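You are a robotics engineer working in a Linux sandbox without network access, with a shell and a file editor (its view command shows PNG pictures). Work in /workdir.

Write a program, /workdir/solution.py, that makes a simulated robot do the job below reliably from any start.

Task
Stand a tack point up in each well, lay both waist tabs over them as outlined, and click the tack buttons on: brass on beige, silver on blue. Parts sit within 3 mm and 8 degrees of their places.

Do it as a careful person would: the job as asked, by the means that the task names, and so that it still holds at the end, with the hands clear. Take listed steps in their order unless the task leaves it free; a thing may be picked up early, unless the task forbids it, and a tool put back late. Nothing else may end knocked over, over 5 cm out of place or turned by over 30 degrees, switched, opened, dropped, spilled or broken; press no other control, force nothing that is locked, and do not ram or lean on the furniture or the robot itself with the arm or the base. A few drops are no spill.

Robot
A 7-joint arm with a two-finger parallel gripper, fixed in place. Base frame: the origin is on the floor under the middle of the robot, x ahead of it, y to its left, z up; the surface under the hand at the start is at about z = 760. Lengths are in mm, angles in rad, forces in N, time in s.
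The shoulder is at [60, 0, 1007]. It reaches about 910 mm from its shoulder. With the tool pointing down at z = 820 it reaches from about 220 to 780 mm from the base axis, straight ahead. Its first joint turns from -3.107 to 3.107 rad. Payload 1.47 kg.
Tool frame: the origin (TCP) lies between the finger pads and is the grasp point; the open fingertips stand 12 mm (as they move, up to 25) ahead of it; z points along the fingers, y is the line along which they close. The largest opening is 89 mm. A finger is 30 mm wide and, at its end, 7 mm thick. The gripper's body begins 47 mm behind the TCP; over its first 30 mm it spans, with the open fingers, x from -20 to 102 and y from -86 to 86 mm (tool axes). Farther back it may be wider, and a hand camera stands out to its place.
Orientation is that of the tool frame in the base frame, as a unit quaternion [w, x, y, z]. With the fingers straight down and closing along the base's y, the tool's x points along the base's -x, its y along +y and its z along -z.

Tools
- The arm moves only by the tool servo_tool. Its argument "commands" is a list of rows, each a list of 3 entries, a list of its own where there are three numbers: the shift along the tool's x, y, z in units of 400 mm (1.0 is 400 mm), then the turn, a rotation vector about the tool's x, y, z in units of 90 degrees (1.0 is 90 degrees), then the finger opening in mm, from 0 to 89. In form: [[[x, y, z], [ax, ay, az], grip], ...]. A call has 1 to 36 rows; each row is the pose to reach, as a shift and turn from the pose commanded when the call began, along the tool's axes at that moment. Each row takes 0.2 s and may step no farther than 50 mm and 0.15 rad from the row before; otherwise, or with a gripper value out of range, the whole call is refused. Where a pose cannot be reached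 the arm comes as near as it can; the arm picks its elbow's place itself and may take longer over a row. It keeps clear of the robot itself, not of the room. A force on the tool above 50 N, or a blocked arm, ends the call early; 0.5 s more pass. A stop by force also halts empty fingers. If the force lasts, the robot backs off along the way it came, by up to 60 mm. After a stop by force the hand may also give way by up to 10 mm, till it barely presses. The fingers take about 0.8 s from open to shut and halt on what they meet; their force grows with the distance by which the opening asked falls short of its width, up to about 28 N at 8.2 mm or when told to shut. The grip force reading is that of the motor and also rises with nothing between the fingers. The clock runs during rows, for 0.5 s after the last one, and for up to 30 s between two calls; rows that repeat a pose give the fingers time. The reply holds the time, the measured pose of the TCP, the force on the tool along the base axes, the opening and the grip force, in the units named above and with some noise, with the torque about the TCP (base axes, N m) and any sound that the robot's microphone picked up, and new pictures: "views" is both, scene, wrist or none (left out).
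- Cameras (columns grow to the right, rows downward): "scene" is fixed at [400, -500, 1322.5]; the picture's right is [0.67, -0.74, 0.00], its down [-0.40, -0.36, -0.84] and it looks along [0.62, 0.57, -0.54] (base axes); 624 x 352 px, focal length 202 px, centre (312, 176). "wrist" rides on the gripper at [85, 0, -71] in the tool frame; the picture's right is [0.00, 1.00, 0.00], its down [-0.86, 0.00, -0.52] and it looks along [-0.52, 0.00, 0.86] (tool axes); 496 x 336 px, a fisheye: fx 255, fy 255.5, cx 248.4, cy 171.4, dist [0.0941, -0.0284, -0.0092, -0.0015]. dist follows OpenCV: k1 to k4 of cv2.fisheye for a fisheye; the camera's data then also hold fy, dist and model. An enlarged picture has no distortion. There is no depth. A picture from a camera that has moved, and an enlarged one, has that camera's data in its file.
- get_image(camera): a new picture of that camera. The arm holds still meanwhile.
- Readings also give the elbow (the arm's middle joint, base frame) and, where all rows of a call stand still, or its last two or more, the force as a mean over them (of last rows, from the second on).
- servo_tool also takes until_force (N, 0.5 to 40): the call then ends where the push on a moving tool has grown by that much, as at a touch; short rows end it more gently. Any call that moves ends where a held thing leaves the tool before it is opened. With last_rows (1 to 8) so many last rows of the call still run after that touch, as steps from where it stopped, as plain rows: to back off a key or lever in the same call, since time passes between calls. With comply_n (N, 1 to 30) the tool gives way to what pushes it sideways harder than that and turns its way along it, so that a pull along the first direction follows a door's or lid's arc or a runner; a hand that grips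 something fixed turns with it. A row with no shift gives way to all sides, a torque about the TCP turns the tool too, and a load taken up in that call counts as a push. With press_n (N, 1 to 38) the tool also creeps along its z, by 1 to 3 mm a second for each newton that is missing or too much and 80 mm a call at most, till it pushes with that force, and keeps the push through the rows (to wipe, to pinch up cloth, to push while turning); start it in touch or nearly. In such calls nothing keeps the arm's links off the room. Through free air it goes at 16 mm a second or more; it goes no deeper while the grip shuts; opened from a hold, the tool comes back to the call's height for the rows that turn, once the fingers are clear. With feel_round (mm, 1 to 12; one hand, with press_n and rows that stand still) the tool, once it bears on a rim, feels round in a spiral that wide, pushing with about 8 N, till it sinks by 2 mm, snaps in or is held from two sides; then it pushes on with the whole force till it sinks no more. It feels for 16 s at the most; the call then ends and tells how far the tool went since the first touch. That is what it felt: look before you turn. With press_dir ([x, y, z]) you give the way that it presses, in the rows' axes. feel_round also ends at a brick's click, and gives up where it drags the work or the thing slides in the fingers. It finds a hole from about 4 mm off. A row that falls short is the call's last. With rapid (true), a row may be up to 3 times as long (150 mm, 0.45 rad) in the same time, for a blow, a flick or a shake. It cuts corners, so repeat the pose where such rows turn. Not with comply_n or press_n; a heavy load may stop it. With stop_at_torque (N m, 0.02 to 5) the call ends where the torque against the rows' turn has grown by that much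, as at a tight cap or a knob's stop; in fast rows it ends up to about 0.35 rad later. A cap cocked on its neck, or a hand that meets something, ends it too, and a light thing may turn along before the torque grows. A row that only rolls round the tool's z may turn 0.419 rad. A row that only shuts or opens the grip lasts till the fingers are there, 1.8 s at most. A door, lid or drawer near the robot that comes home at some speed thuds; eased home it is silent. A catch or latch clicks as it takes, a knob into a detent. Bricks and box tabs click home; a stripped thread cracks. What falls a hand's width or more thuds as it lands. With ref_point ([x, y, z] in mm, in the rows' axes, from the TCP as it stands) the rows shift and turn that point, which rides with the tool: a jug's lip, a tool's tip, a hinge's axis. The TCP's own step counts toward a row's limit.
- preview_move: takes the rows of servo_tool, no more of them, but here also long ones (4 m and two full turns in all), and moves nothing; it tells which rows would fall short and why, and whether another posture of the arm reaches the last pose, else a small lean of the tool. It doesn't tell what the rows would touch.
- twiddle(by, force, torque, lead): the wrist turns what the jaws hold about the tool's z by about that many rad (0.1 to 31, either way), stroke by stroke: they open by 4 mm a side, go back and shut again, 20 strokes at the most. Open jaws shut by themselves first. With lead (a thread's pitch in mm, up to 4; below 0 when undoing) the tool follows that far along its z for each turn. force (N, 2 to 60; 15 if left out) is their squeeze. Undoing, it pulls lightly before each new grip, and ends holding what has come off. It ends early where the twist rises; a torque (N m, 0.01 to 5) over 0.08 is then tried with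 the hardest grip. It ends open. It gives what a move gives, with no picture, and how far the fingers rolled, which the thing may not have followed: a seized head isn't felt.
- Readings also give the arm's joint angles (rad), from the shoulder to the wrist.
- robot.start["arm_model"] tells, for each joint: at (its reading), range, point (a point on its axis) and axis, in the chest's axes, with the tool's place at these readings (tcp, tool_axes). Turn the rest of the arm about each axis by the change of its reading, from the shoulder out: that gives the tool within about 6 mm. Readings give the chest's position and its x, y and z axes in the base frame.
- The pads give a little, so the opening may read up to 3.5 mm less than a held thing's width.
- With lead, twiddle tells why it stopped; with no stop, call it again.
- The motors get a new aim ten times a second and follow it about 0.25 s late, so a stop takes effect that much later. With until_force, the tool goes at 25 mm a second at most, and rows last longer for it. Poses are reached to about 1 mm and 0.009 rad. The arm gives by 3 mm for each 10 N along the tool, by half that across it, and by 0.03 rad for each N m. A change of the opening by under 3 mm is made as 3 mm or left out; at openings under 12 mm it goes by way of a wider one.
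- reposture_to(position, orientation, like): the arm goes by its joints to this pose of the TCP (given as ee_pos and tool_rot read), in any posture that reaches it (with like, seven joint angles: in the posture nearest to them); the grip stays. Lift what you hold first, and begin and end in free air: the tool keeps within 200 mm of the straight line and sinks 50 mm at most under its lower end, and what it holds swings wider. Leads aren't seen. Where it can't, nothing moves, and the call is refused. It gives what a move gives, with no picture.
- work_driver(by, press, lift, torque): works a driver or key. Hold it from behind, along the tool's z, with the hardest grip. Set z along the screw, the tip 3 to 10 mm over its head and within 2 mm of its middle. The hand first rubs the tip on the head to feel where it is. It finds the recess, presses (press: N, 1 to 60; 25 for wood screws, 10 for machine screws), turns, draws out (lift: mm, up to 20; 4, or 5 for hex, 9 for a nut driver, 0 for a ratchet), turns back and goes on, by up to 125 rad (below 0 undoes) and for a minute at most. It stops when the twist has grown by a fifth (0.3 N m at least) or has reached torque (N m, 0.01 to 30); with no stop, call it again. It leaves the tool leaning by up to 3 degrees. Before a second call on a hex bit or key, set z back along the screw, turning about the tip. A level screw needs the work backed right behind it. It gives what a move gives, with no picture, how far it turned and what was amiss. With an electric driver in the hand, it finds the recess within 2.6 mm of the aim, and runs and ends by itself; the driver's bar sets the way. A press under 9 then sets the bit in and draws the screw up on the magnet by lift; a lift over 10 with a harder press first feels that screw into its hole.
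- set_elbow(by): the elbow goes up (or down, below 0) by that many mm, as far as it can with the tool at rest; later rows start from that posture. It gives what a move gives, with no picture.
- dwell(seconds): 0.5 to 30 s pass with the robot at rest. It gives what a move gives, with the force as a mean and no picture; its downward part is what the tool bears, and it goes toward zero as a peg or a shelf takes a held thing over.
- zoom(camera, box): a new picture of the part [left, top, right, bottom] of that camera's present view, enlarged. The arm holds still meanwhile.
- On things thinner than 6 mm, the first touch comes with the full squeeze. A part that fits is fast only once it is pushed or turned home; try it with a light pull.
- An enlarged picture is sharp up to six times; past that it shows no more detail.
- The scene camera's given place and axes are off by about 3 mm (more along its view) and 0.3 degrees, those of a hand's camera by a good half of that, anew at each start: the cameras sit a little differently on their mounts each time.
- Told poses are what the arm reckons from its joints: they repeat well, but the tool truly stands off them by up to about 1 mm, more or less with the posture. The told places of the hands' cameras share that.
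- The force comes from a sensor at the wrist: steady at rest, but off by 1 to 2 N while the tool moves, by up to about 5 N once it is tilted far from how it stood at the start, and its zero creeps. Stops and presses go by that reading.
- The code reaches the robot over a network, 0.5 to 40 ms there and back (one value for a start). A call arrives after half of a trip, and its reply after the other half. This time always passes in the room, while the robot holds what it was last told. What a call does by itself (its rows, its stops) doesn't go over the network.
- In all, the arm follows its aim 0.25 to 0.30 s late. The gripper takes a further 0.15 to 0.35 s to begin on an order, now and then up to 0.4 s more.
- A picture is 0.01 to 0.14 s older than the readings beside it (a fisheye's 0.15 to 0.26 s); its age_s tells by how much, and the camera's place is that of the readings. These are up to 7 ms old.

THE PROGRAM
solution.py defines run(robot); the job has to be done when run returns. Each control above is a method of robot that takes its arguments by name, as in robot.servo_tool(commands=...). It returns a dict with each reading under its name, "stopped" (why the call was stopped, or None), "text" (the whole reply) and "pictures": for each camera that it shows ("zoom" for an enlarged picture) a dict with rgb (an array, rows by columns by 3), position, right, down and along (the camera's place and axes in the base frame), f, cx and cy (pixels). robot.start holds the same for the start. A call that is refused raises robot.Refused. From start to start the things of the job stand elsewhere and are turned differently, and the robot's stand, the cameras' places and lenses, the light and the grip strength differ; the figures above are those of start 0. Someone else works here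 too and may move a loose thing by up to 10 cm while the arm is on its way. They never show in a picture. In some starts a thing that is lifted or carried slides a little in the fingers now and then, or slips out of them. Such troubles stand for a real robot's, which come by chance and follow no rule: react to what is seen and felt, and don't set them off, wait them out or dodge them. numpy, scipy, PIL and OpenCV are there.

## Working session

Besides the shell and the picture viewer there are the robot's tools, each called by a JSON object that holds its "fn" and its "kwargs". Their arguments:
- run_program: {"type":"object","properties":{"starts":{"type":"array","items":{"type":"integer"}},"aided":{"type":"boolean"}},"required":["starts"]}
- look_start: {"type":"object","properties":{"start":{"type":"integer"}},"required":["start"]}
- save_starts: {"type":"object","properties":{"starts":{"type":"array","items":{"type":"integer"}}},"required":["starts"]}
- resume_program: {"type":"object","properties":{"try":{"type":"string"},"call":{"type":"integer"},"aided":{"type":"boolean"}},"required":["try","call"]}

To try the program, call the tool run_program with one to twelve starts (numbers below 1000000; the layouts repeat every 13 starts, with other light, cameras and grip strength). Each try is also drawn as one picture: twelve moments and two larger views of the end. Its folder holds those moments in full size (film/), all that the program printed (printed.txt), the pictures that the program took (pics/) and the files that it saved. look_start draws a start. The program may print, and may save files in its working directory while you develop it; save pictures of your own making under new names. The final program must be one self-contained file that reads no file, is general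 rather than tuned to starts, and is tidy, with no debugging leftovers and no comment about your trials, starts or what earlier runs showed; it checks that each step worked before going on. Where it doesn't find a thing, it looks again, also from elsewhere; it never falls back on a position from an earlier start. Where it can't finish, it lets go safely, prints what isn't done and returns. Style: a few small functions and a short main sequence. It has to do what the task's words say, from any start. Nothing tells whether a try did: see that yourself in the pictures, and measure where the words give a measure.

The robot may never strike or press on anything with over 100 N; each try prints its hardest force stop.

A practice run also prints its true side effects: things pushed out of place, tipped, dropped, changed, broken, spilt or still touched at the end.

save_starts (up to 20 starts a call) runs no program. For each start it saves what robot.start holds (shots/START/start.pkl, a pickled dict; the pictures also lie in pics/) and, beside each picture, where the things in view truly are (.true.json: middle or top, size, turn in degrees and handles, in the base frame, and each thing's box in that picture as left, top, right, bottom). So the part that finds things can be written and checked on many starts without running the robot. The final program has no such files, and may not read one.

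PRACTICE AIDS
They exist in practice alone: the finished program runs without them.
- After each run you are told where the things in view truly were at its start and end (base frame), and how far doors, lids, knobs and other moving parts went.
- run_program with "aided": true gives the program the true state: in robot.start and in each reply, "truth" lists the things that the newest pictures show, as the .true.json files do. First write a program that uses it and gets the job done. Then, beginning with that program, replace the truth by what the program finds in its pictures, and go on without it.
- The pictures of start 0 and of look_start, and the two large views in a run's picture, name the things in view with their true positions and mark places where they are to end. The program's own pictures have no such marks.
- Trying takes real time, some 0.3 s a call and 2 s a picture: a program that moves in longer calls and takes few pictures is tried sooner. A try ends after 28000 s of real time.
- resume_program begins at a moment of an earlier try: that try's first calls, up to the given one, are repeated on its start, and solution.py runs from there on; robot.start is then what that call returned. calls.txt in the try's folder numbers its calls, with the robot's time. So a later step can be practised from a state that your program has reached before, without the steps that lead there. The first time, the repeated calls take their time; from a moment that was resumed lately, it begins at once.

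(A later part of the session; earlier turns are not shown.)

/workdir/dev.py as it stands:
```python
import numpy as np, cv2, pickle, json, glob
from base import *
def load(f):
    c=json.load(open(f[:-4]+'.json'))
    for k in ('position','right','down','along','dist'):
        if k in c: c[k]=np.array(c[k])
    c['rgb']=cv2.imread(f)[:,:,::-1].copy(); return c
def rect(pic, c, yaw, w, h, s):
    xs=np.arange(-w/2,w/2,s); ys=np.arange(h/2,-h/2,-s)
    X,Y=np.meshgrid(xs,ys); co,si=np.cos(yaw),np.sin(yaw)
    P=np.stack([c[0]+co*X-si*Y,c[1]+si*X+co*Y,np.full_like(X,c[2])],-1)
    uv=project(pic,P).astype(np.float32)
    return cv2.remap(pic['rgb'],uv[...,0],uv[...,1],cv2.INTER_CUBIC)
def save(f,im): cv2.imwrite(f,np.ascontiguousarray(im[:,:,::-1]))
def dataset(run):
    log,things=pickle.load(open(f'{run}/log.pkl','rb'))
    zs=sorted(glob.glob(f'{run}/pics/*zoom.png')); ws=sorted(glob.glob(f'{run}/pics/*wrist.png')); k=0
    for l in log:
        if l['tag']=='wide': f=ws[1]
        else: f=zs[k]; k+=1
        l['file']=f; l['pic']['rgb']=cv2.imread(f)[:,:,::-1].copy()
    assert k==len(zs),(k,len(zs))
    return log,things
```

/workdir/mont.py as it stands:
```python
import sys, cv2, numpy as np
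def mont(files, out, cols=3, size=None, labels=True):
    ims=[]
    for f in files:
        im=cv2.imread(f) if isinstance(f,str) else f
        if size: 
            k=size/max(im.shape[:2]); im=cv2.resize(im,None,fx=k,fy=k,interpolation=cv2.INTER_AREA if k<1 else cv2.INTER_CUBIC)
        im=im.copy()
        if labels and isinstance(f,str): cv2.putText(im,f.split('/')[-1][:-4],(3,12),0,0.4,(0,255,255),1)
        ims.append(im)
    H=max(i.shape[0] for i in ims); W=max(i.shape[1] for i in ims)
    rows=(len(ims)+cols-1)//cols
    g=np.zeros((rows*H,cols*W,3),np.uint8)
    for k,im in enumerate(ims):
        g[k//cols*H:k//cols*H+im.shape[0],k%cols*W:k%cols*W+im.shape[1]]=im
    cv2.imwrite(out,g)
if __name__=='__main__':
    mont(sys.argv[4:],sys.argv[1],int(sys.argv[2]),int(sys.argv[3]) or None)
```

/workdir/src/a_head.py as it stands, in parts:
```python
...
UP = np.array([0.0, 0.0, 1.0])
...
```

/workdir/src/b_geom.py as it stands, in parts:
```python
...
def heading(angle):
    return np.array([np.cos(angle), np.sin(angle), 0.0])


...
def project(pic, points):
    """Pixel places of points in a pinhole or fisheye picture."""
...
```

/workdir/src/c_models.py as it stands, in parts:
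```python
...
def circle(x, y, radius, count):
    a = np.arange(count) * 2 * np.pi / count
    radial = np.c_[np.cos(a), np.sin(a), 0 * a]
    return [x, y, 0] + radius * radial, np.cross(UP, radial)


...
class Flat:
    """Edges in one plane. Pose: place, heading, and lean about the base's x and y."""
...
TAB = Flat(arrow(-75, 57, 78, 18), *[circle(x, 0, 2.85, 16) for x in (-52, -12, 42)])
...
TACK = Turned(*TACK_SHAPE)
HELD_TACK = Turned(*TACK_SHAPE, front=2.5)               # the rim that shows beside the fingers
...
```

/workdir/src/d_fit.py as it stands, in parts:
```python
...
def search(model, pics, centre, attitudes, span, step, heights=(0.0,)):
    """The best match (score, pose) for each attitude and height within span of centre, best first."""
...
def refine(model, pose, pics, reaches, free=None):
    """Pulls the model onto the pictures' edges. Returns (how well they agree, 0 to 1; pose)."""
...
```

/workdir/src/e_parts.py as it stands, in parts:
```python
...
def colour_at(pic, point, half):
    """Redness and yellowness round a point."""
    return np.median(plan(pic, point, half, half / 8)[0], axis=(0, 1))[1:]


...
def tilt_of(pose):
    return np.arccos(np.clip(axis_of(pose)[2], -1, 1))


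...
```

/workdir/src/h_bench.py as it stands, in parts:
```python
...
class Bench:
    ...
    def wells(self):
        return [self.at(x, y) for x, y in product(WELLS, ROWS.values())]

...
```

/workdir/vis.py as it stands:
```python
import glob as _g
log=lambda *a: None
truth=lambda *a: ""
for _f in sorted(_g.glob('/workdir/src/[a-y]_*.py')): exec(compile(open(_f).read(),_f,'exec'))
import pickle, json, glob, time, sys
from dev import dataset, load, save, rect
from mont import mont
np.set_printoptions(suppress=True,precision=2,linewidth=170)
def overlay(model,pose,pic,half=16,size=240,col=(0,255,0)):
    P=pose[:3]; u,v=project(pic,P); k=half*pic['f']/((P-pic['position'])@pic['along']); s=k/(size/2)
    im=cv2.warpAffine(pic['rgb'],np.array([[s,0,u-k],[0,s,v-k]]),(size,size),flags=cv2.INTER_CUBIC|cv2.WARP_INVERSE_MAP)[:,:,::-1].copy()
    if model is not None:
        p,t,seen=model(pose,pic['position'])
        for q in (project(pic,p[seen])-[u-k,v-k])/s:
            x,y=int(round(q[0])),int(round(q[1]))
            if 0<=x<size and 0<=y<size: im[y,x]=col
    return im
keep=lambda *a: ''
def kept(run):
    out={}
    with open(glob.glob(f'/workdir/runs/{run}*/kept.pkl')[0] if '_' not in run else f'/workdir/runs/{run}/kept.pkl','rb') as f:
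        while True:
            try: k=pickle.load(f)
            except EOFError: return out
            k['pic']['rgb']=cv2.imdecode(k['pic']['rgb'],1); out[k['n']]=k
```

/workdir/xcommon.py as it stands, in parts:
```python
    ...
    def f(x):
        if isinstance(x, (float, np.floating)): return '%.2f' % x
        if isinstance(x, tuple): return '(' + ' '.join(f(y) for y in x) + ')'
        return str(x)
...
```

```bash
cd /workdir; cat > t_k.py <<'E'
from vis import *
K=kept('014_start29'); ims=[]
def ov(model,pose,pic,size=380):
    im=pic['rgb'][:,:,::-1].copy(); p,t,seen=model(pose,pic['position'])
    for q in project(pic,p[seen]): cv2.circle(im,(int(round(q[0])),int(round(q[1]))),0,(0,255,0),-1)
    return im
for n in (39,60):
    k=K[n]; pose=refine(TAB,k['data'][0],[k['pic']],(4,3,2,1.5,1,.6))[1]; ims.append(ov(TAB,pose,k['pic']))
for n in (59,36,4,16):
    k=K[n]; m=HELD_TACK if k['data'][1]>0 else TACK; P=k['data'][2]
    _,pose=search(m,[k['pic']],P,[(0,0)],5,.3)[0]; pose=refine(m,pose,[k['pic']],(.7,.4,.4),free=[0,1])[1]; ims.append(ov(m,pose,k['pic']))
mont(ims,'v/a.png',3)
E
python3 t_k.py
```

```text
Traceback (most recent call last):
  File "/workdir/t_k.py", line 8, in <module>
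    k=K[n]; pose=refine(TAB,k['data'][0],[k['pic']],(4,3,2,1.5,1,.6))[1]; ims.append(ov(TAB,pose,k['pic']))
                 ~~~~~~^^^^^^^^^^^^^^^^^^^^^^^^^^^^^^^^^^^^^^^^^^^^^^
  File "/workdir/src/d_fit.py", line 107, in refine
    free = np.arange(len(pose)) if free is None else np.array(free)
                     ~~~^^^^^^
TypeError: object of type 'int' has no len()
```

View /workdir/v/a.png

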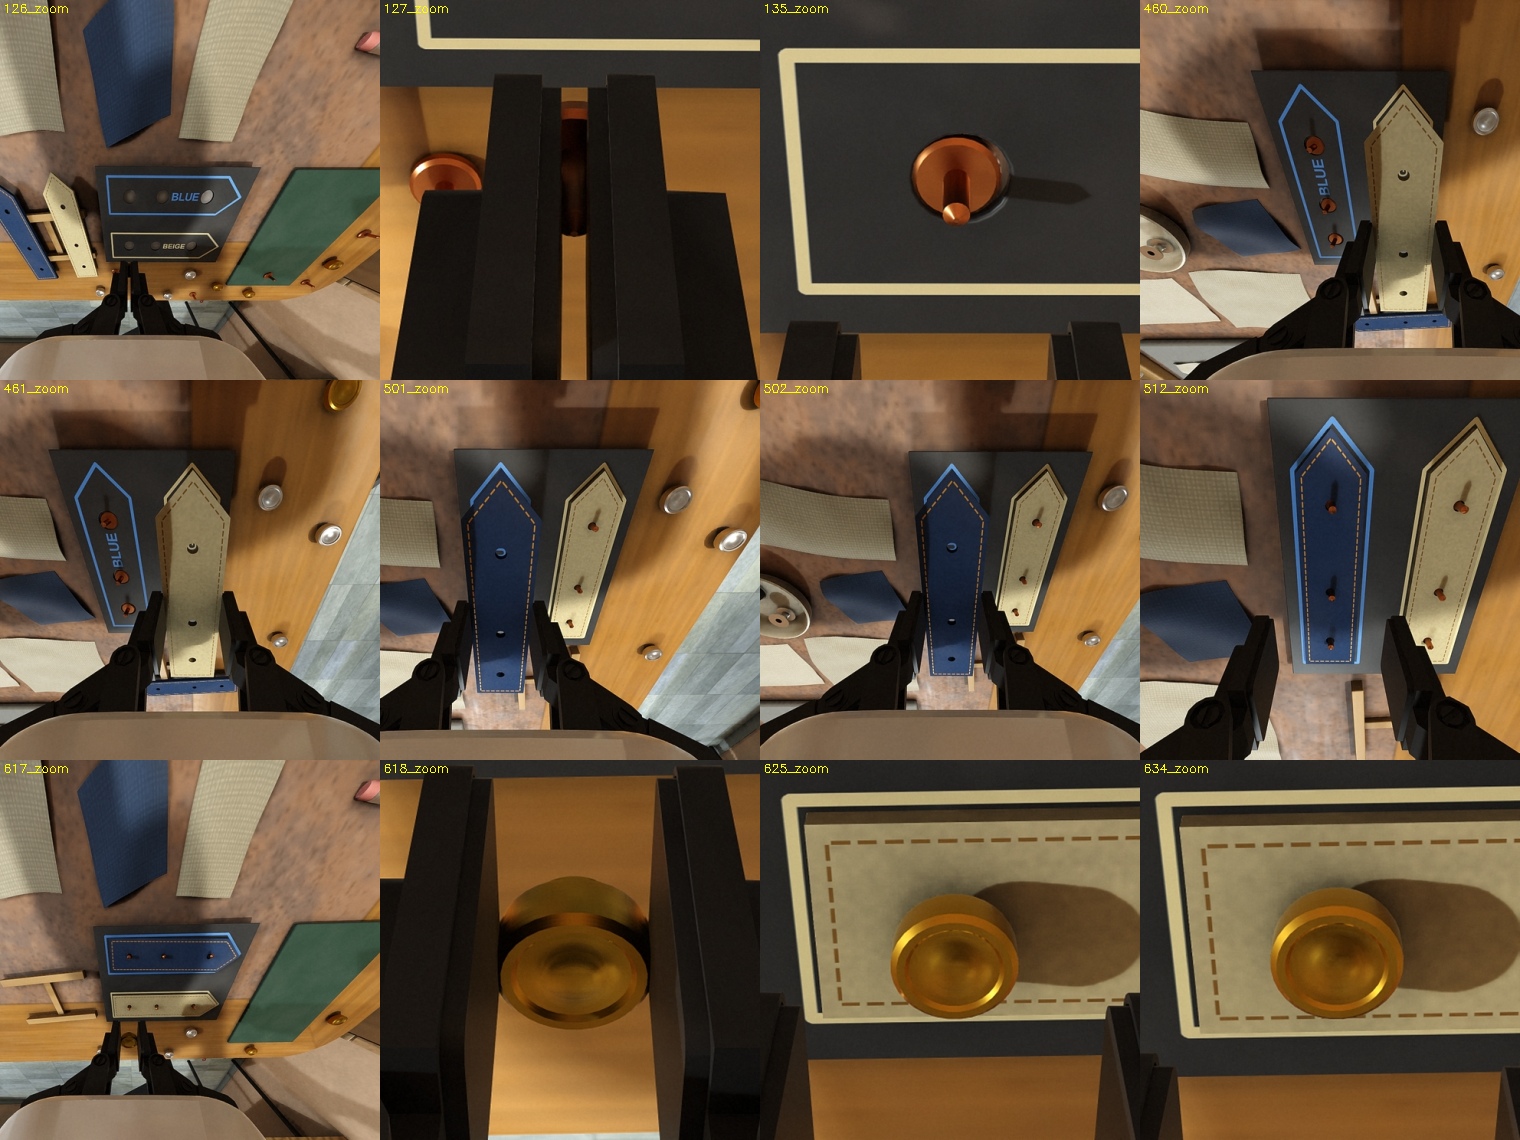

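```bash
cd /workdir; grep "tab guess\|upright 15" runs/014_start29/log.txt | awk '$1>=560 && $1<=625 || $1==466 {print $1,$3,$NF}' | tr '\n' ';'; sed -i 's/for n in (39,60):/for n in (41,59):/; s/for n in (59,36,4,16):/for n in (58,4):/; s/v\/a.png.,3)/v\/a.png'"'"',4,400)/' t_k.py; python3 t_k.py
```

```text
466 tab #41;565 upright #51;566 upright #52;567 upright #53;568 tab #54;620 upright #56;621 upright #57;622 upright #58;623 tab #59;
```

View /workdir/v/a.png

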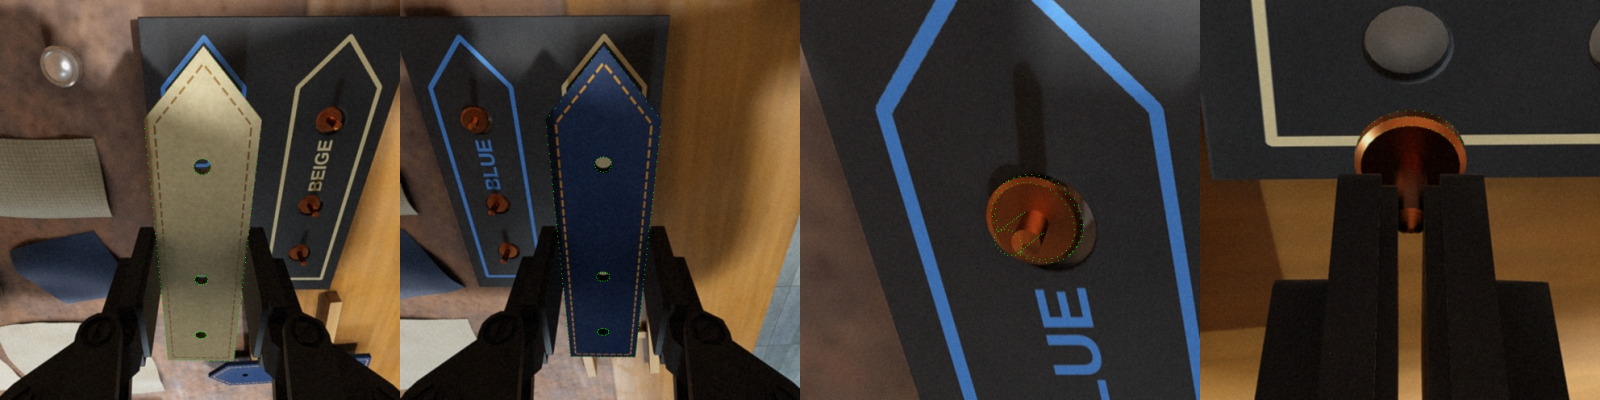

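```bash
cd /workdir; cat > t_seat.py <<'E'
from vis import *
rows=[]
for run in ('014_start28','014_start29','014_start37','014_start38'):
    K=kept(run); wells=[]
    for n,k in K.items():
        if len(k['data'])==3 and k['data'][0]==15 and k['data'][1]<0:
            P=k['data'][2]; pic=k['pic']
            T=[t for t in k['truth'] if 'copper' in t['name'] and np.linalg.norm(np.array(t['centre'])-P)<12]
            _,pose=search(TACK,[pic],P,[(0,0)],4,.3)[0]; pose=refine(TACK,pose,[pic],(.7,.4,.4),free=[0,1])[1]
            s=search(TACK,[pic],pose[:3],[(0,0)],.25,.25)[0][0]
            att=[np.zeros(2)]+[t*heading(a)[:2] for t in (.15,.3) for a in np.arange(8)*np.pi/4]
            s2,p2=search(TACK,[pic],pose[:3],att,2,.3)[0]; p2=refine(TACK,p2,[pic],(.7,.4,.4),free=[0,1,3,4])[1]
            rows.append((T[0]['tilt'] if T else -1,s,np.linalg.norm(pose[:3]-P),np.degrees(tilt_of(p2)),*colour_at(pic,pose[:3]-4*UP,4)))
            if not T:
                best=max(((refine(Flat(circle(0,0,r,60)),np.r_[P[:2],P[2]-4.5,0,0,0],[pic],(1,.5,.3),free=[0,1]),r) for r in (7.6,7.8,8,8.2)),key=lambda f:f[0][0])
                wells.append((best[1],best[0][0],*((best[0][1][:3]-P)@k['R'])[:2]))
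    print(run,'wells r,q,dx,dy (tool)'); print(np.array(wells)[:7].T)
rows=np.array(rows)
for name,m in (('empty',rows[:,0]<0),('seated',rows[:,0]==0),('tilted',rows[:,0]>0)):
    print(name,m.sum(),'min',rows[m].min(0),'max',rows[m].max(0))
print(rows[rows[:,0]>0])
E
python3 t_seat.py
```

```text
014_start28 wells r,q,dx,dy (tool)
[[ 7.6   7.8   7.8   7.8   7.6   7.6   7.6 ]
 [ 0.6   0.71  0.67  0.59  0.6   0.59  0.56]
 [ 0.36  0.08 -0.06  0.02  0.15  0.29 -0.15]
 [ 0.21  0.16  0.14  0.11  0.05 -0.16 -0.24]]
014_start29 wells r,q,dx,dy (tool)
[[ 7.6   7.6   7.6   7.6   7.8   7.6 ]
 [ 0.65  0.65  0.61  0.63  0.61  0.62]
 [ 0.22  0.23  0.24  0.15 -0.02  0.13]
 [ 0.18 -0.    0.    0.35 -0.09  0.02]]
014_start37 wells r,q,dx,dy (tool)
[[ 7.8   7.8   7.8   7.6   7.8   7.8   7.8 ]
 [ 0.67  0.67  0.68  0.6   0.64  0.68  0.66]
 [ 0.07  0.07  0.23  0.14 -0.01 -0.1   0.36]
 [-0.02 -0.09 -0.48 -0.06 -0.28 -0.46 -0.21]]
014_start38 wells r,q,dx,dy (tool)
[[ 7.8   7.8   7.8   7.8   7.8   7.8 ]
 [ 0.71  0.7   0.7   0.65  0.71  0.71]
 [-0.13 -0.13 -0.13  0.1   0.01  0.09]
 [ 0.02  0.06  0.24 -0.02  0.15  0.33]]
empty 46 min [-1.    0.32  0.09  4.99 -0.01  0.  ] max [-1.    0.53  0.97 19.57  0.33  0.22]
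seated 45 min [0.   0.75 0.15 0.27 0.31 0.18] max [0.   0.9  1.08 8.05 1.61 0.76]
tilted 6 min [14.    0.58  1.07 14.24  1.35  0.55] max [17.    0.73  3.49 17.06  1.42  0.6 ]
[[16.    0.73  2.27 15.75  1.35  0.58]
 [15.    0.7   1.07 14.24  1.4   0.6 ]
 [14.    0.64  1.83 16.25  1.38  0.57]
 [15.    0.61  1.9  14.84  1.35  0.58]
 [15.    0.59  1.93 15.2   1.36  0.58]
 [17.    0.58  3.49 17.06  1.42  0.55]]
```

```bash
cd /workdir && wc -l src/*.py xcommon.py && cat build.sh && cat src/a_head.py src/b_geom.py src/c_models.py
```

```text
   23 src/a_head.py
   45 src/b_geom.py
   83 src/c_models.py
  121 src/d_fit.py
   66 src/e_parts.py
  107 src/f_arm.py
   65 src/g_jig.py
  137 src/h_bench.py
  111 src/i_plan.py
  121 src/j_handle.py
  176 src/k_steps.py
   21 src/z_main.py
   39 xcommon.py
 1115 total
#!/bin/sh
# build.sh dev [exp.py] -> solution.py with logging (exp.py replaces run);  build.sh -> final, log lines stripped
cd /workdir
if [ "$1" = dev ]; then shift; cat src/*.py xcommon.py "$@" > solution.py
else cat src/*.py | grep -v -E '^\s*(log\(|spy\(robot\))' > solution.py; fi
python3 -m py_compile solution.py && wc -l solution.py
"""Sets jeans buttons: tacks into the jig's wells, waist tabs over them, buttons clicked on top.

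Everything is found in the hand camera's pictures by fitting edge models of the things.
Lengths are in mm, angles in rad, places in the base frame.
"""
from collections import namedtuple
from itertools import islice, product

import cv2
import numpy as np
from scipy import ndimage
from scipy.optimize import least_squares
from scipy.spatial.transform import Rotation

UP = np.array([0.0, 0.0, 1.0])
TABLE = 760.0       # nominal level of the table
HIGH = 1130.0       # a level of the TCP above all the furniture
CARRY = TABLE + 70  # the level of the fingertips on their way over the table
JIG_HEIGHT, WELL_DEPTH = 13.0, 3.0
TAB_WIDTH, TAB_HEIGHT = 36.0, 4.0
WELLS = (-52.0, -12.0, 42.0)                # along the jig, and along a tab
ROWS = {"beige": -34.0, "blue": 34.0}       # across the jig
TAB_COLOURS = {"beige": (0.22, 0.32), "blue": (-0.45, -0.32)}   # redness, yellowness

# ---------------------------------------------------------------- geometry

def unit(v):
    return v / (np.linalg.norm(v, axis=-1, keepdims=True) + 1e-12)


def heading(angle):
    return np.array([np.cos(angle), np.sin(angle), 0.0])


def bearing(v):
    return np.arctan2(v[1], v[0])


def wrap(angle):
    return (angle + np.pi) % (2 * np.pi) - np.pi


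def any_within(places, point, radius):
    """Whether one of the places is that near to the point, seen from above."""
    return any(np.linalg.norm((place - point)[:2]) < radius for place in places)


def turn(vector):
    return cv2.Rodrigues(np.array(vector, float))[0]


def project(pic, points):
    """Pixel places of points in a pinhole or fisheye picture."""
    d = points - pic["position"]
    x, y, z = d @ pic["right"], d @ pic["down"], d @ pic["along"]
    if "dist" in pic:
        r = np.hypot(x, y) + 1e-9
        angle = np.arctan2(r, z)
        gain = angle * np.polyval([*pic["dist"][::-1], 1], angle ** 2) / r
    else:
        gain = 1 / np.maximum(z, 1e-3)
    return np.stack([pic["cx"] + pic["f"] * x * gain, pic["cy"] + pic.get("fy", pic["f"]) * y * gain], -1)


def onto_level(eye, points, z):
    """Where the rays from the eye through the points meet the level z."""
    return eye + (points - eye) * (z - eye[2]) / (points[..., 2:] - eye[2])


# ---------------------------------------------------------------- edge models
# A model maps a pose and the camera's place to edge points, their tangents and which are seen.

def polygon(corners, step):
    corners = np.c_[corners, np.zeros(len(corners))]
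    points, tangents = [], []
    for a, b in zip(corners, np.roll(corners, -1, 0)):
        length = np.linalg.norm(b - a)
        along = np.linspace(2, length - 2, int(length / step))
        points += [a + s * unit(b - a) for s in along]
        tangents += [unit(b - a)] * len(along)
    return np.array(points), np.array(tangents)


def circle(x, y, radius, count):
    a = np.arange(count) * 2 * np.pi / count
    radial = np.c_[np.cos(a), np.sin(a), 0 * a]
    return [x, y, 0] + radius * radial, np.cross(UP, radial)


def arrow(back, shoulder, tip, half, y=0.0):
    return polygon(np.array([[back, -half], [shoulder, -half], [tip, 0], [shoulder, half], [back, half]]) + [0, y], 3.0)


class Flat:
    """Edges in one plane. Pose: place, heading, and lean about the base's x and y."""

    def __init__(self, *pieces):
        self.points, self.tangents = (np.vstack(p) for p in zip(*pieces))

    @staticmethod
    def axes(pose):
        return turn([pose[4], pose[5], 0]) @ turn(pose[3] * UP)

    def at(self, pose):
        return pose[:3] + self.points @ self.axes(pose).T

    def __call__(self, pose, eye, cull=True):
        return self.at(pose), self.tangents @ self.axes(pose).T, np.ones(len(self.points), bool)


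class Turned:
    """A body of revolution, given by (height, radius) of its outline and of further rings on its faces.

    Pose: the middle, then the rotation that takes its axis from upright.
    Only edges that stand more than front ahead of the axis, toward the camera, count as seen."""

    def __init__(self, profile, rings, front=-np.inf):
        self.height, self.radius, self.front = profile[-1][0], max(r for _, r in profile), front
        self.profile = np.array(profile) - [self.height / 2, 0]
        pieces = [circle(0, 0, r, int(14 + 4 * r)) for _, r in rings]
        self.points = np.vstack([p + (h - self.height / 2) * UP for (p, _), (h, _) in zip(pieces, rings)])
        self.tangents = np.vstack([t for _, t in pieces])
        walls = [(np.arange(a[0] + 0.5, b[0], 0.8), a[1]) for a, b in zip(self.profile, self.profile[1:]) if a[1] == b[1]]
        self.walls = np.array([(h, side * r) for hs, r in walls for h in hs for side in (-1, 1)])

    def rise(self, tilt):
        """How far the middle is above the lowest point."""
        return (self.profile @ [-np.cos(tilt), np.sin(tilt)]).max()

    def __call__(self, pose, eye, cull=True):
        R = turn([pose[3], pose[4], 0])
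        sight = unit((eye - pose[:3]) @ R)
        side = unit(np.cross(UP, sight + 1e-6))
        points = np.vstack([self.points, self.walls[:, :1] * UP + self.walls[:, 1:] * side])
        tangents = np.vstack([self.tangents, np.tile(UP, (len(self.walls), 1))])
        seen = None
        if cull:
            ray = points[:, None] + np.arange(0.6, 20, 0.7)[:, None] * sight
            bound = np.interp(ray[..., 2], *self.profile.T, left=0, right=0)
            seen = ~(np.hypot(ray[..., 0], ray[..., 1]) < bound - 0.15).any(1)
            seen &= (np.linalg.norm(np.cross(tangents, sight), axis=1) > 0.35) & (points @ np.cross(side, UP) > self.front)
        return pose[:3] + points @ R.T, tangents @ R.T, seen


JIG = Flat(*[arrow(-77.5 - d, 59.07 + 0.39 * d, 81.38 + 1.48 * d, 20.51 + d, y) for y in (-34, 34) for d in (-1.15, 1.15)])
TAB = Flat(arrow(-75, 57, 78, 18), *[circle(x, 0, 2.85, 16) for x in (-52, -12, 42)])
TACK_SHAPE = [(0, 6.4), (0.4, 7), (1.75, 7), (2.5, 6.2), (2.51, 2), (13, 2), (15, 0.5)], [(0.3, 6.9), (1.75, 7), (2.5, 6.2), (13, 2)]
TACK = Turned(*TACK_SHAPE)
HELD_TACK = Turned(*TACK_SHAPE, front=2.5)               # the rim that shows beside the fingers
POINT = Turned([(0, 2), (6, 2), (8, 0.5)], [(6, 2)])     # what stands out of a tab
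BUTTON = Turned([(0, 6.05), (3.4, 6.05), (4.5, 9.45), (10, 9.45), (11, 8.55)], [(0, 3.4), (0, 6.05), (4.5, 9.45), (10, 9.45), (11, 8.55), (11, 7.35)])
```

```bash
cd /workdir && cat src/d_fit.py src/e_parts.py src/f_arm.py
```

```text
# ---------------------------------------------------------------- fitting models to pictures

DARK = 14.0
TONES = np.array([[1 / 3, 2, 0], [1 / 3, -2, 1], [1 / 3, 0, -1]], np.float32)


def tones(rgb):
    """Brightness, redness and yellowness on a log scale; shadows change the last two little."""
    return np.log(rgb + DARK) @ TONES


def plan(pic, centre, half, step):
    """Tones of the picture laid onto the level of centre (rows along y), and where they are valid."""
    s = np.arange(-round(half / step), round(half / step) + 1) * step
    x, y = np.meshgrid(s, s)
    uv = project(pic, centre + np.dstack([x, y, 0 * x])).astype(np.float32)
    shrink = step * pic["f"] / np.linalg.norm(centre - pic["position"])
    rgb = cv2.GaussianBlur(pic["rgb"].astype(np.float32), (0, 0), max(0.4 * shrink, 0.3))
    valid = ((uv > 1) & (uv < np.array(rgb.shape[1::-1]) - 2)).all(-1)
    return tones(cv2.remap(rgb, uv, None, cv2.INTER_LINEAR, borderMode=cv2.BORDER_REPLICATE)), valid


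def edge_field(tone, valid, blur=1.0):
    """Direction of the edges as a doubled angle, with a length near 1 where they are clear."""
    gx, gy = (ndimage.gaussian_filter(tone, (blur, blur, 0), order=o) for o in ((0, 1, 0), (1, 0, 0)))
    z = ((gx + 1j * gy) ** 2).sum(-1) / ((gx ** 2 + gy ** 2).sum(-1) + (0.03 / blur) ** 2) * valid
    return np.dstack([z.real, z.imag]).astype(np.float32)


def stencil(model, pose, eye, step, size):
    """The model's edges as they would lie in a plan on the pose's level; all directions count about alike."""
    points, tangents, seen = model(pose, eye)
    at = onto_level(eye, points[seen], pose[2])
    along = onto_level(eye, points[seen] + 0.1 * tangents[seen], pose[2]) - at
    angle = 2 * np.arctan2(along[:, 1], along[:, 0])
    col, row = (np.round((at - pose[:3])[:, :2] / step).astype(int).clip(-size, size) + size).T
    weight = 1 / (0.02 + np.exp(2 * np.cos(angle - angle[:, None]) - 2).mean(1))
    image = np.zeros((2 * size + 1, 2 * size + 1, 2), np.float32)
    np.add.at(image, (row, col), -(weight * [np.cos(angle), np.sin(angle)]).T / weight.sum())
    return image


def score_maps(model, pics, centre, attitudes, span, step, heights=(0.0,)):
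    """For each attitude and height: (the pose at centre, a plan of how well the model matches all pictures)."""
    size = int(np.linalg.norm(model.points, axis=1).max() * (1.5 if isinstance(model, Turned) else 1.1) / step)
    fields = [edge_field(*plan(pic, centre, (round(span / step) + size) * step, step)) for pic in pics]
    for attitude in attitudes:
        pose = np.r_[centre, attitude]
        maps = [cv2.matchTemplate(field, stencil(model, pose, pic["position"], step, size), cv2.TM_CCORR)
                for pic, field in zip(pics, fields)]
        for dz in heights:
            shifts = [(onto_level(pic["position"], centre + dz * UP, centre[2]) - centre)[:2] / step for pic in pics]
            moved = [cv2.warpAffine(m, np.c_[np.eye(2), -shift], m.shape[::-1]) for m, shift in zip(maps, shifts)]
            yield np.r_[centre + dz * UP, attitude], np.mean(moved, axis=0)


def search(model, pics, centre, attitudes, span, step, heights=(0.0,)):
    """The best match (score, pose) for each attitude and height within span of centre, best first."""
    found = []
    for pose, scores in score_maps(model, pics, centre, attitudes, span, step, heights):
        _, score, _, cell = cv2.minMaxLoc(scores)
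        pose[:2] += (np.array(cell) - len(scores) // 2) * step
        found.append((score, pose))
    return sorted(found, key=lambda f: -f[0])


def peaks(model, pic, centre, attitudes, span, step, least):
    """All separate matches (score, pose) in a picture that score more than least."""
    best = which = 0
    for number, (_, scores) in enumerate(score_maps(model, [pic], centre, attitudes, span, step)):
        which, best = np.where(scores > best, number, which), np.maximum(best, scores)
    cells = np.argwhere((best == ndimage.maximum_filter(best, int(15 / step))) & (best > least))
    return [(best[row, col], np.r_[centre + np.r_[np.array([col, row]) - len(best) // 2, 0] * step, attitudes[which[row, col]]])
            for row, col in cells]


def nearest_edges(model, pose, pic, reach):
    """For each visible model point the edge near it: (point numbers, pixel, normal in mm a pixel, weight)."""
    points, tangents, seen = model(pose, pic["position"])
    uv = project(pic, points)
    along = unit(project(pic, points + 0.1 * tangents) - uv)
    scale = pic["f"] / np.mean((points - pic["position"]) @ pic["along"])
    index = np.flatnonzero(seen & (uv > 4).all(1) & (uv < np.array(pic["rgb"].shape[1::-1]) - 5).all(1))
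    uv, normal = uv[index], along[index] @ [[0, 1], [-1, 0]]
    blur = max(0.8, 0.12 * scale)
    s = np.arange(-reach * scale - 3 * blur, reach * scale + 3 * blur, 0.25)
    at = (uv[:, None] + s[:, None] * normal[:, None]).astype(np.float32)
    if len(index) == 0:
        return index, uv, normal, np.zeros(0)
    rgb = cv2.remap(cv2.GaussianBlur(pic["rgb"].astype(np.float32), (0, 0), 0.6 * blur), at, None, cv2.INTER_LINEAR)
    change = ndimage.gaussian_filter1d(rgb, 3 * blur, axis=1, order=1) / (ndimage.gaussian_filter1d(rgb, 24 * blur, axis=1) + DARK)
    slope = np.linalg.norm(change @ TONES, axis=2) * 4 * blur
    peaks = slope * (slope == ndimage.maximum_filter1d(slope, 3, axis=1))
    strength = peaks / (peaks + 0.06) * np.exp(-0.5 * (s / (0.6 * reach * scale)) ** 2)
    best = strength.argmax(1)
    return index, uv + s[best, None] * normal, normal / scale, strength.max(1)


def misfit(model, pose, pic, edges):
    index, uv, normal, weight = edges
    return ((project(pic, model(pose, pic["position"], False)[0][index]) - uv) * normal).sum(1) * weight


def refine(model, pose, pics, reaches, free=None):
    """Pulls the model onto the pictures' edges. Returns (how well they agree, 0 to 1; pose)."""
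    free = np.arange(len(pose)) if free is None else np.array(free)
    scale = np.r_[1, 1, 1, np.full(len(pose) - 3, 1 / np.abs(model.points).max())][free]
    for reach in reaches:
        edges = [nearest_edges(model, pose, pic, reach) for pic in pics]

        def moved(change):
            return pose + np.bincount(free, change * scale, len(pose))

        def errors(change):
            return np.concatenate([misfit(model, moved(change), p, e) for p, e in zip(pics, edges)] + [0.03 * change])

        pose = moved(least_squares(errors, np.zeros(len(free)), loss="cauchy", f_scale=0.25 * reach, max_nfev=6).x)
    weights = np.concatenate([nearest_edges(model, pose, pic, reaches[-1])[3] for pic in pics])
    return weights.sum() / max(len(weights), 30), pose


# ---------------------------------------------------------------- telling parts in pictures

Kind = namedtuple("Kind", "name model colour")
COPPER = Kind("tack", TACK, (1.15, 0.6))
BRASS = Kind("brass button", BUTTON, (0.72, 1.2))
SILVER = Kind("silver button", BUTTON, (0.14, 0.09))
Part = namedtuple("Part", "kind pose")


def leanings(model, count):
    """Rotations that spread a part's axis evenly, count steps to half a turn. A tack can't stand on its point."""
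    return [tilt * heading(a)[:2] for tilt in np.linspace(0, np.pi, count + 1) if model is BUTTON or tilt < 2.2
            for a in np.linspace(0, 2 * np.pi, max(1, round(2 * count * np.sin(tilt))), endpoint=False)]


def axis_of(pose):
    return turn([pose[3], pose[4], 0])[:, 2]


def colour_at(pic, point, half):
    """Redness and yellowness round a point."""
    return np.median(plan(pic, point, half, half / 8)[0], axis=(0, 1))[1:]


def sightings(pic, centre, span):
    """Places in the picture that may hold a part, as (promise, kind, place)."""
    found = []
    for model in (TACK, BUTTON):
        for score, pose in peaks(model, pic, centre, leanings(model, 9), span, 0.7, 0.42):
            colour = colour_at(pic, pose[:3], 0.65 * model.radius)
            found += [(score - min(0.3 * np.linalg.norm(colour - kind.colour), 0.2), kind, pose[:3])
                      for kind in (COPPER, BRASS, SILVER) if kind.model is model]
    return found


def tilt_of(pose):
    return np.arccos(np.clip(axis_of(pose)[2], -1, 1))


def foot_of(model, pose):
    """The level of a part's lowest point."""
    return pose[2] - model.rise(tilt_of(pose))


def fit_part(model, pics, point, span):
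    """The model's best pose near the point in two or more pictures: (score, pose). Upright is preferred."""
    found = search(model, pics, point, leanings(model, 12), span, 0.5, np.arange(TABLE + 2, TABLE + 32, 1.25) - point[2])
    guesses = list(islice((pose for _, pose in found if foot_of(model, pose) > TABLE - 2.5), 300))
    upright = [pose for pose in guesses if not pose[3:].any()]
    others = [pose for pose in guesses if axis_of(pose) @ axis_of(guesses[0]) < 0.85]
    poses = [refine(model, pose, pics, (1, 0.7, 0.4, 0.4))[1] for pose in guesses[:2] + upright[:1] + others[:1]]
    scores = [search(model, pics, pose[:3], [pose[3:]], 0.25, 0.25)[0][0] + 0.03 * (tilt_of(pose) < 0.1) for pose in poses]
    return max(scores), poses[np.argmax(scores)]


def identify(pics, point, span=8.0):
    """The part that the views show near the point, or None."""
    (tack, tack_pose), (button, pose) = (fit_part(model, pics, point, span) for model in (TACK, BUTTON))
    if tack > button:
        score, part = tack, Part(COPPER, tack_pose)
    else:
        yellowness = np.median([colour_at(pic, pose[:3], 6)[1] for pic in pics])
        score, part = button, Part(BRASS if yellowness > 0.65 else SILVER, pose)
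    log("identify", tack, button, part.kind.name, part.pose[:3], np.degrees(tilt_of(part.pose)), np.median([colour_at(pic, part.pose[:3], 4) for pic in pics], axis=0), truth(part.pose[:3]))
    return part if score > 0.45 and foot_of(part.kind.model, part.pose) > TABLE - 4 else None

# ---------------------------------------------------------------- the arm and its camera

SHOULDER = np.array([60.0, 0.0, 1007.0])
STRAIGHT_DOWN = 0.54  # the pitch at which the camera looks straight down


def attitude(yaw, pitch=0.0):
    """Tool axes with the camera looking toward yaw. At pitch 0 the fingers point straight down."""
    c, s = np.cos(yaw), np.sin(yaw)
    return np.array([[-c, -s, 0], [-s, c, 0], [0, 0, -1.0]]) @ turn([0, pitch, 0])


def roll(p, R):
    """About what the last joint reads at this pose."""
    return wrap(bearing(p - SHOULDER) - bearing(R[:, 1]) - np.pi / 2)


def reachable(p, R, margin=0.0):
    wrist = p - 247 * R[:, 2] - SHOULDER
    along = wrist @ R[:, 2]
    stretch = np.hypot(along, np.sqrt(wrist @ wrist - along ** 2) - 76)
    return stretch < 640 - margin and np.hypot(*wrist[:2]) > 170 and abs(roll(p, R)) < 2.75


def fingertips(opening):
    """How far the fingertips stand ahead of the TCP."""
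    return np.sqrt(55 ** 2 - (opening / 2 - 9) ** 2) - 30


class Arm:
    def __init__(self, robot):
        self.robot, self.grip, self.clicks = robot, 89.0, 0
        self.note(robot.start)
        pic = robot.start["pictures"]["wrist"]
        self.lens = {key: pic[key] for key in ("f", "fy", "cx", "cy", "dist")}
        self.camera_axes = self.R.T @ np.c_[pic["right"], pic["down"], pic["along"]]
        self.mount = self.told_mount = np.r_[(pic["position"] - self.p) @ self.R @ self.camera_axes, 0, 0, 0]

    def note(self, reply, aim=None):
        """Takes in a reply; aim is the pose that was commanded, kept as long as the tool is really there."""
        self.reply = reply
        self.clicks += any(line.startswith("heard") and ("snap" in line or "click" in line) for line in reply["text"].splitlines())
        self.p = np.array(reply["ee_pos"], float)
        self.R = Rotation.from_quat(np.roll(reply["tool_rot"], -1)).as_matrix()
        self.arrived = aim is not None and not reply["stopped"] and np.linalg.norm(aim[0] - self.p) < 3 and np.abs(aim[1] - self.R).max() < 0.025
        self.aim = aim if self.arrived else (self.p, self.R)
        return self.arrived

    def move(self, p=None, R=None, grip=None, step=40.0, hold=2, **options):
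        """Goes straight to a pose and tells whether it got there."""
        here, axes = self.aim
        p, R = here if p is None else p, axes if R is None else R
        self.grip = self.grip if grip is None else float(grip)
        shift, swing = (p - here) @ axes, Rotation.from_matrix(axes.T @ R).as_rotvec()
        count = int(np.clip(np.ceil(max(np.linalg.norm(shift) / step, np.linalg.norm(swing) / 0.12)), 1, 36 - hold))
        shares = np.minimum(np.arange(1, count + hold + 1) / count, 1)
        rows = [[list(s * shift / 400), list(s * swing / (np.pi / 2)), self.grip] for s in shares]
        return self.note(self.robot.servo_tool(commands=rows, **options), (p, R))

    def travel(self, p, R):
        """Goes through free air to a pose, ending with the elbow up."""
        like = [bearing(p - SHOULDER), 0.4, 0.0, 1.7, 0.0, 1.2, roll(p, R)]
        quaternion = np.roll(Rotation.from_matrix(R).as_quat(), 1)
        try:
            stopped = self.robot.reposture_to(position=list(p), orientation=list(quaternion), like=like)["stopped"]
        except self.robot.Refused:
            return False
        return self.note(self.robot.dwell(seconds=1.0), None if stopped else (p, R))

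    def face(self, point, distance, pitch=STRAIGHT_DOWN, swing=0.0, tip=0.0):
        """Aims the camera at the point from that distance. It looks toward the base, or is swung from there
        about the vertical, or tipped to one side; the pitch gives way where the arm wouldn't reach."""
        inward = bearing(SHOULDER - point)
        for change in sorted(np.arange(-0.5, 0.85, 0.1), key=abs):
            R = turn(tip * heading(inward)) @ attitude(inward + swing, pitch + change)
            p = point - R @ self.camera_axes @ (self.mount[:3] + distance * UP)
            if pitch + change > -0.01 and reachable(p, R) and self.travel(p, R):
                return True
        return False

    def look(self, points, margin):
        """An enlarged picture of one or more points and a margin round them."""
        camera = mounted(dict(self.lens, tcp=self.p, told=self.R @ self.camera_axes), self.mount)
        points = np.atleast_2d(points)
        uv = project(camera, points)
        u, v = (uv.min(0) + uv.max(0)) / 2
        size = max(np.ptp(uv, axis=0).max() / 2 + margin * camera["f"] / np.linalg.norm(points.mean(0) - camera["position"]), 42)
        u, v = np.clip(u, size, 496 - size), np.clip(v, min(size, 168), max(336 - size, 168))
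        box = np.clip([u - size, v - size, u + size, v + size], 0, [496, 336, 496, 336])
        return self.picture(self.robot.zoom(camera="wrist", box=[int(b) for b in box]), "zoom")

    def glance(self):
        """The camera's whole view."""
        return self.picture(self.robot.get_image(camera="wrist"), "wrist")

    def picture(self, reply, name):
        pic = reply["pictures"][name]
        told = np.c_[pic["right"], pic["down"], pic["along"]]
        self.seen = mounted(dict(pic, tcp=pic["position"] - told @ self.told_mount[:3], told=told), self.mount)
        return self.seen


def mounted(pic, mount):
    """The picture's camera data for a camera that sits on the hand as mount says (place, turn)."""
    A = pic["told"] @ turn(mount[3:])
    return dict(pic, position=pic["tcp"] + A @ mount[:3], right=A[:, 0], down=A[:, 1], along=A[:, 2])
```

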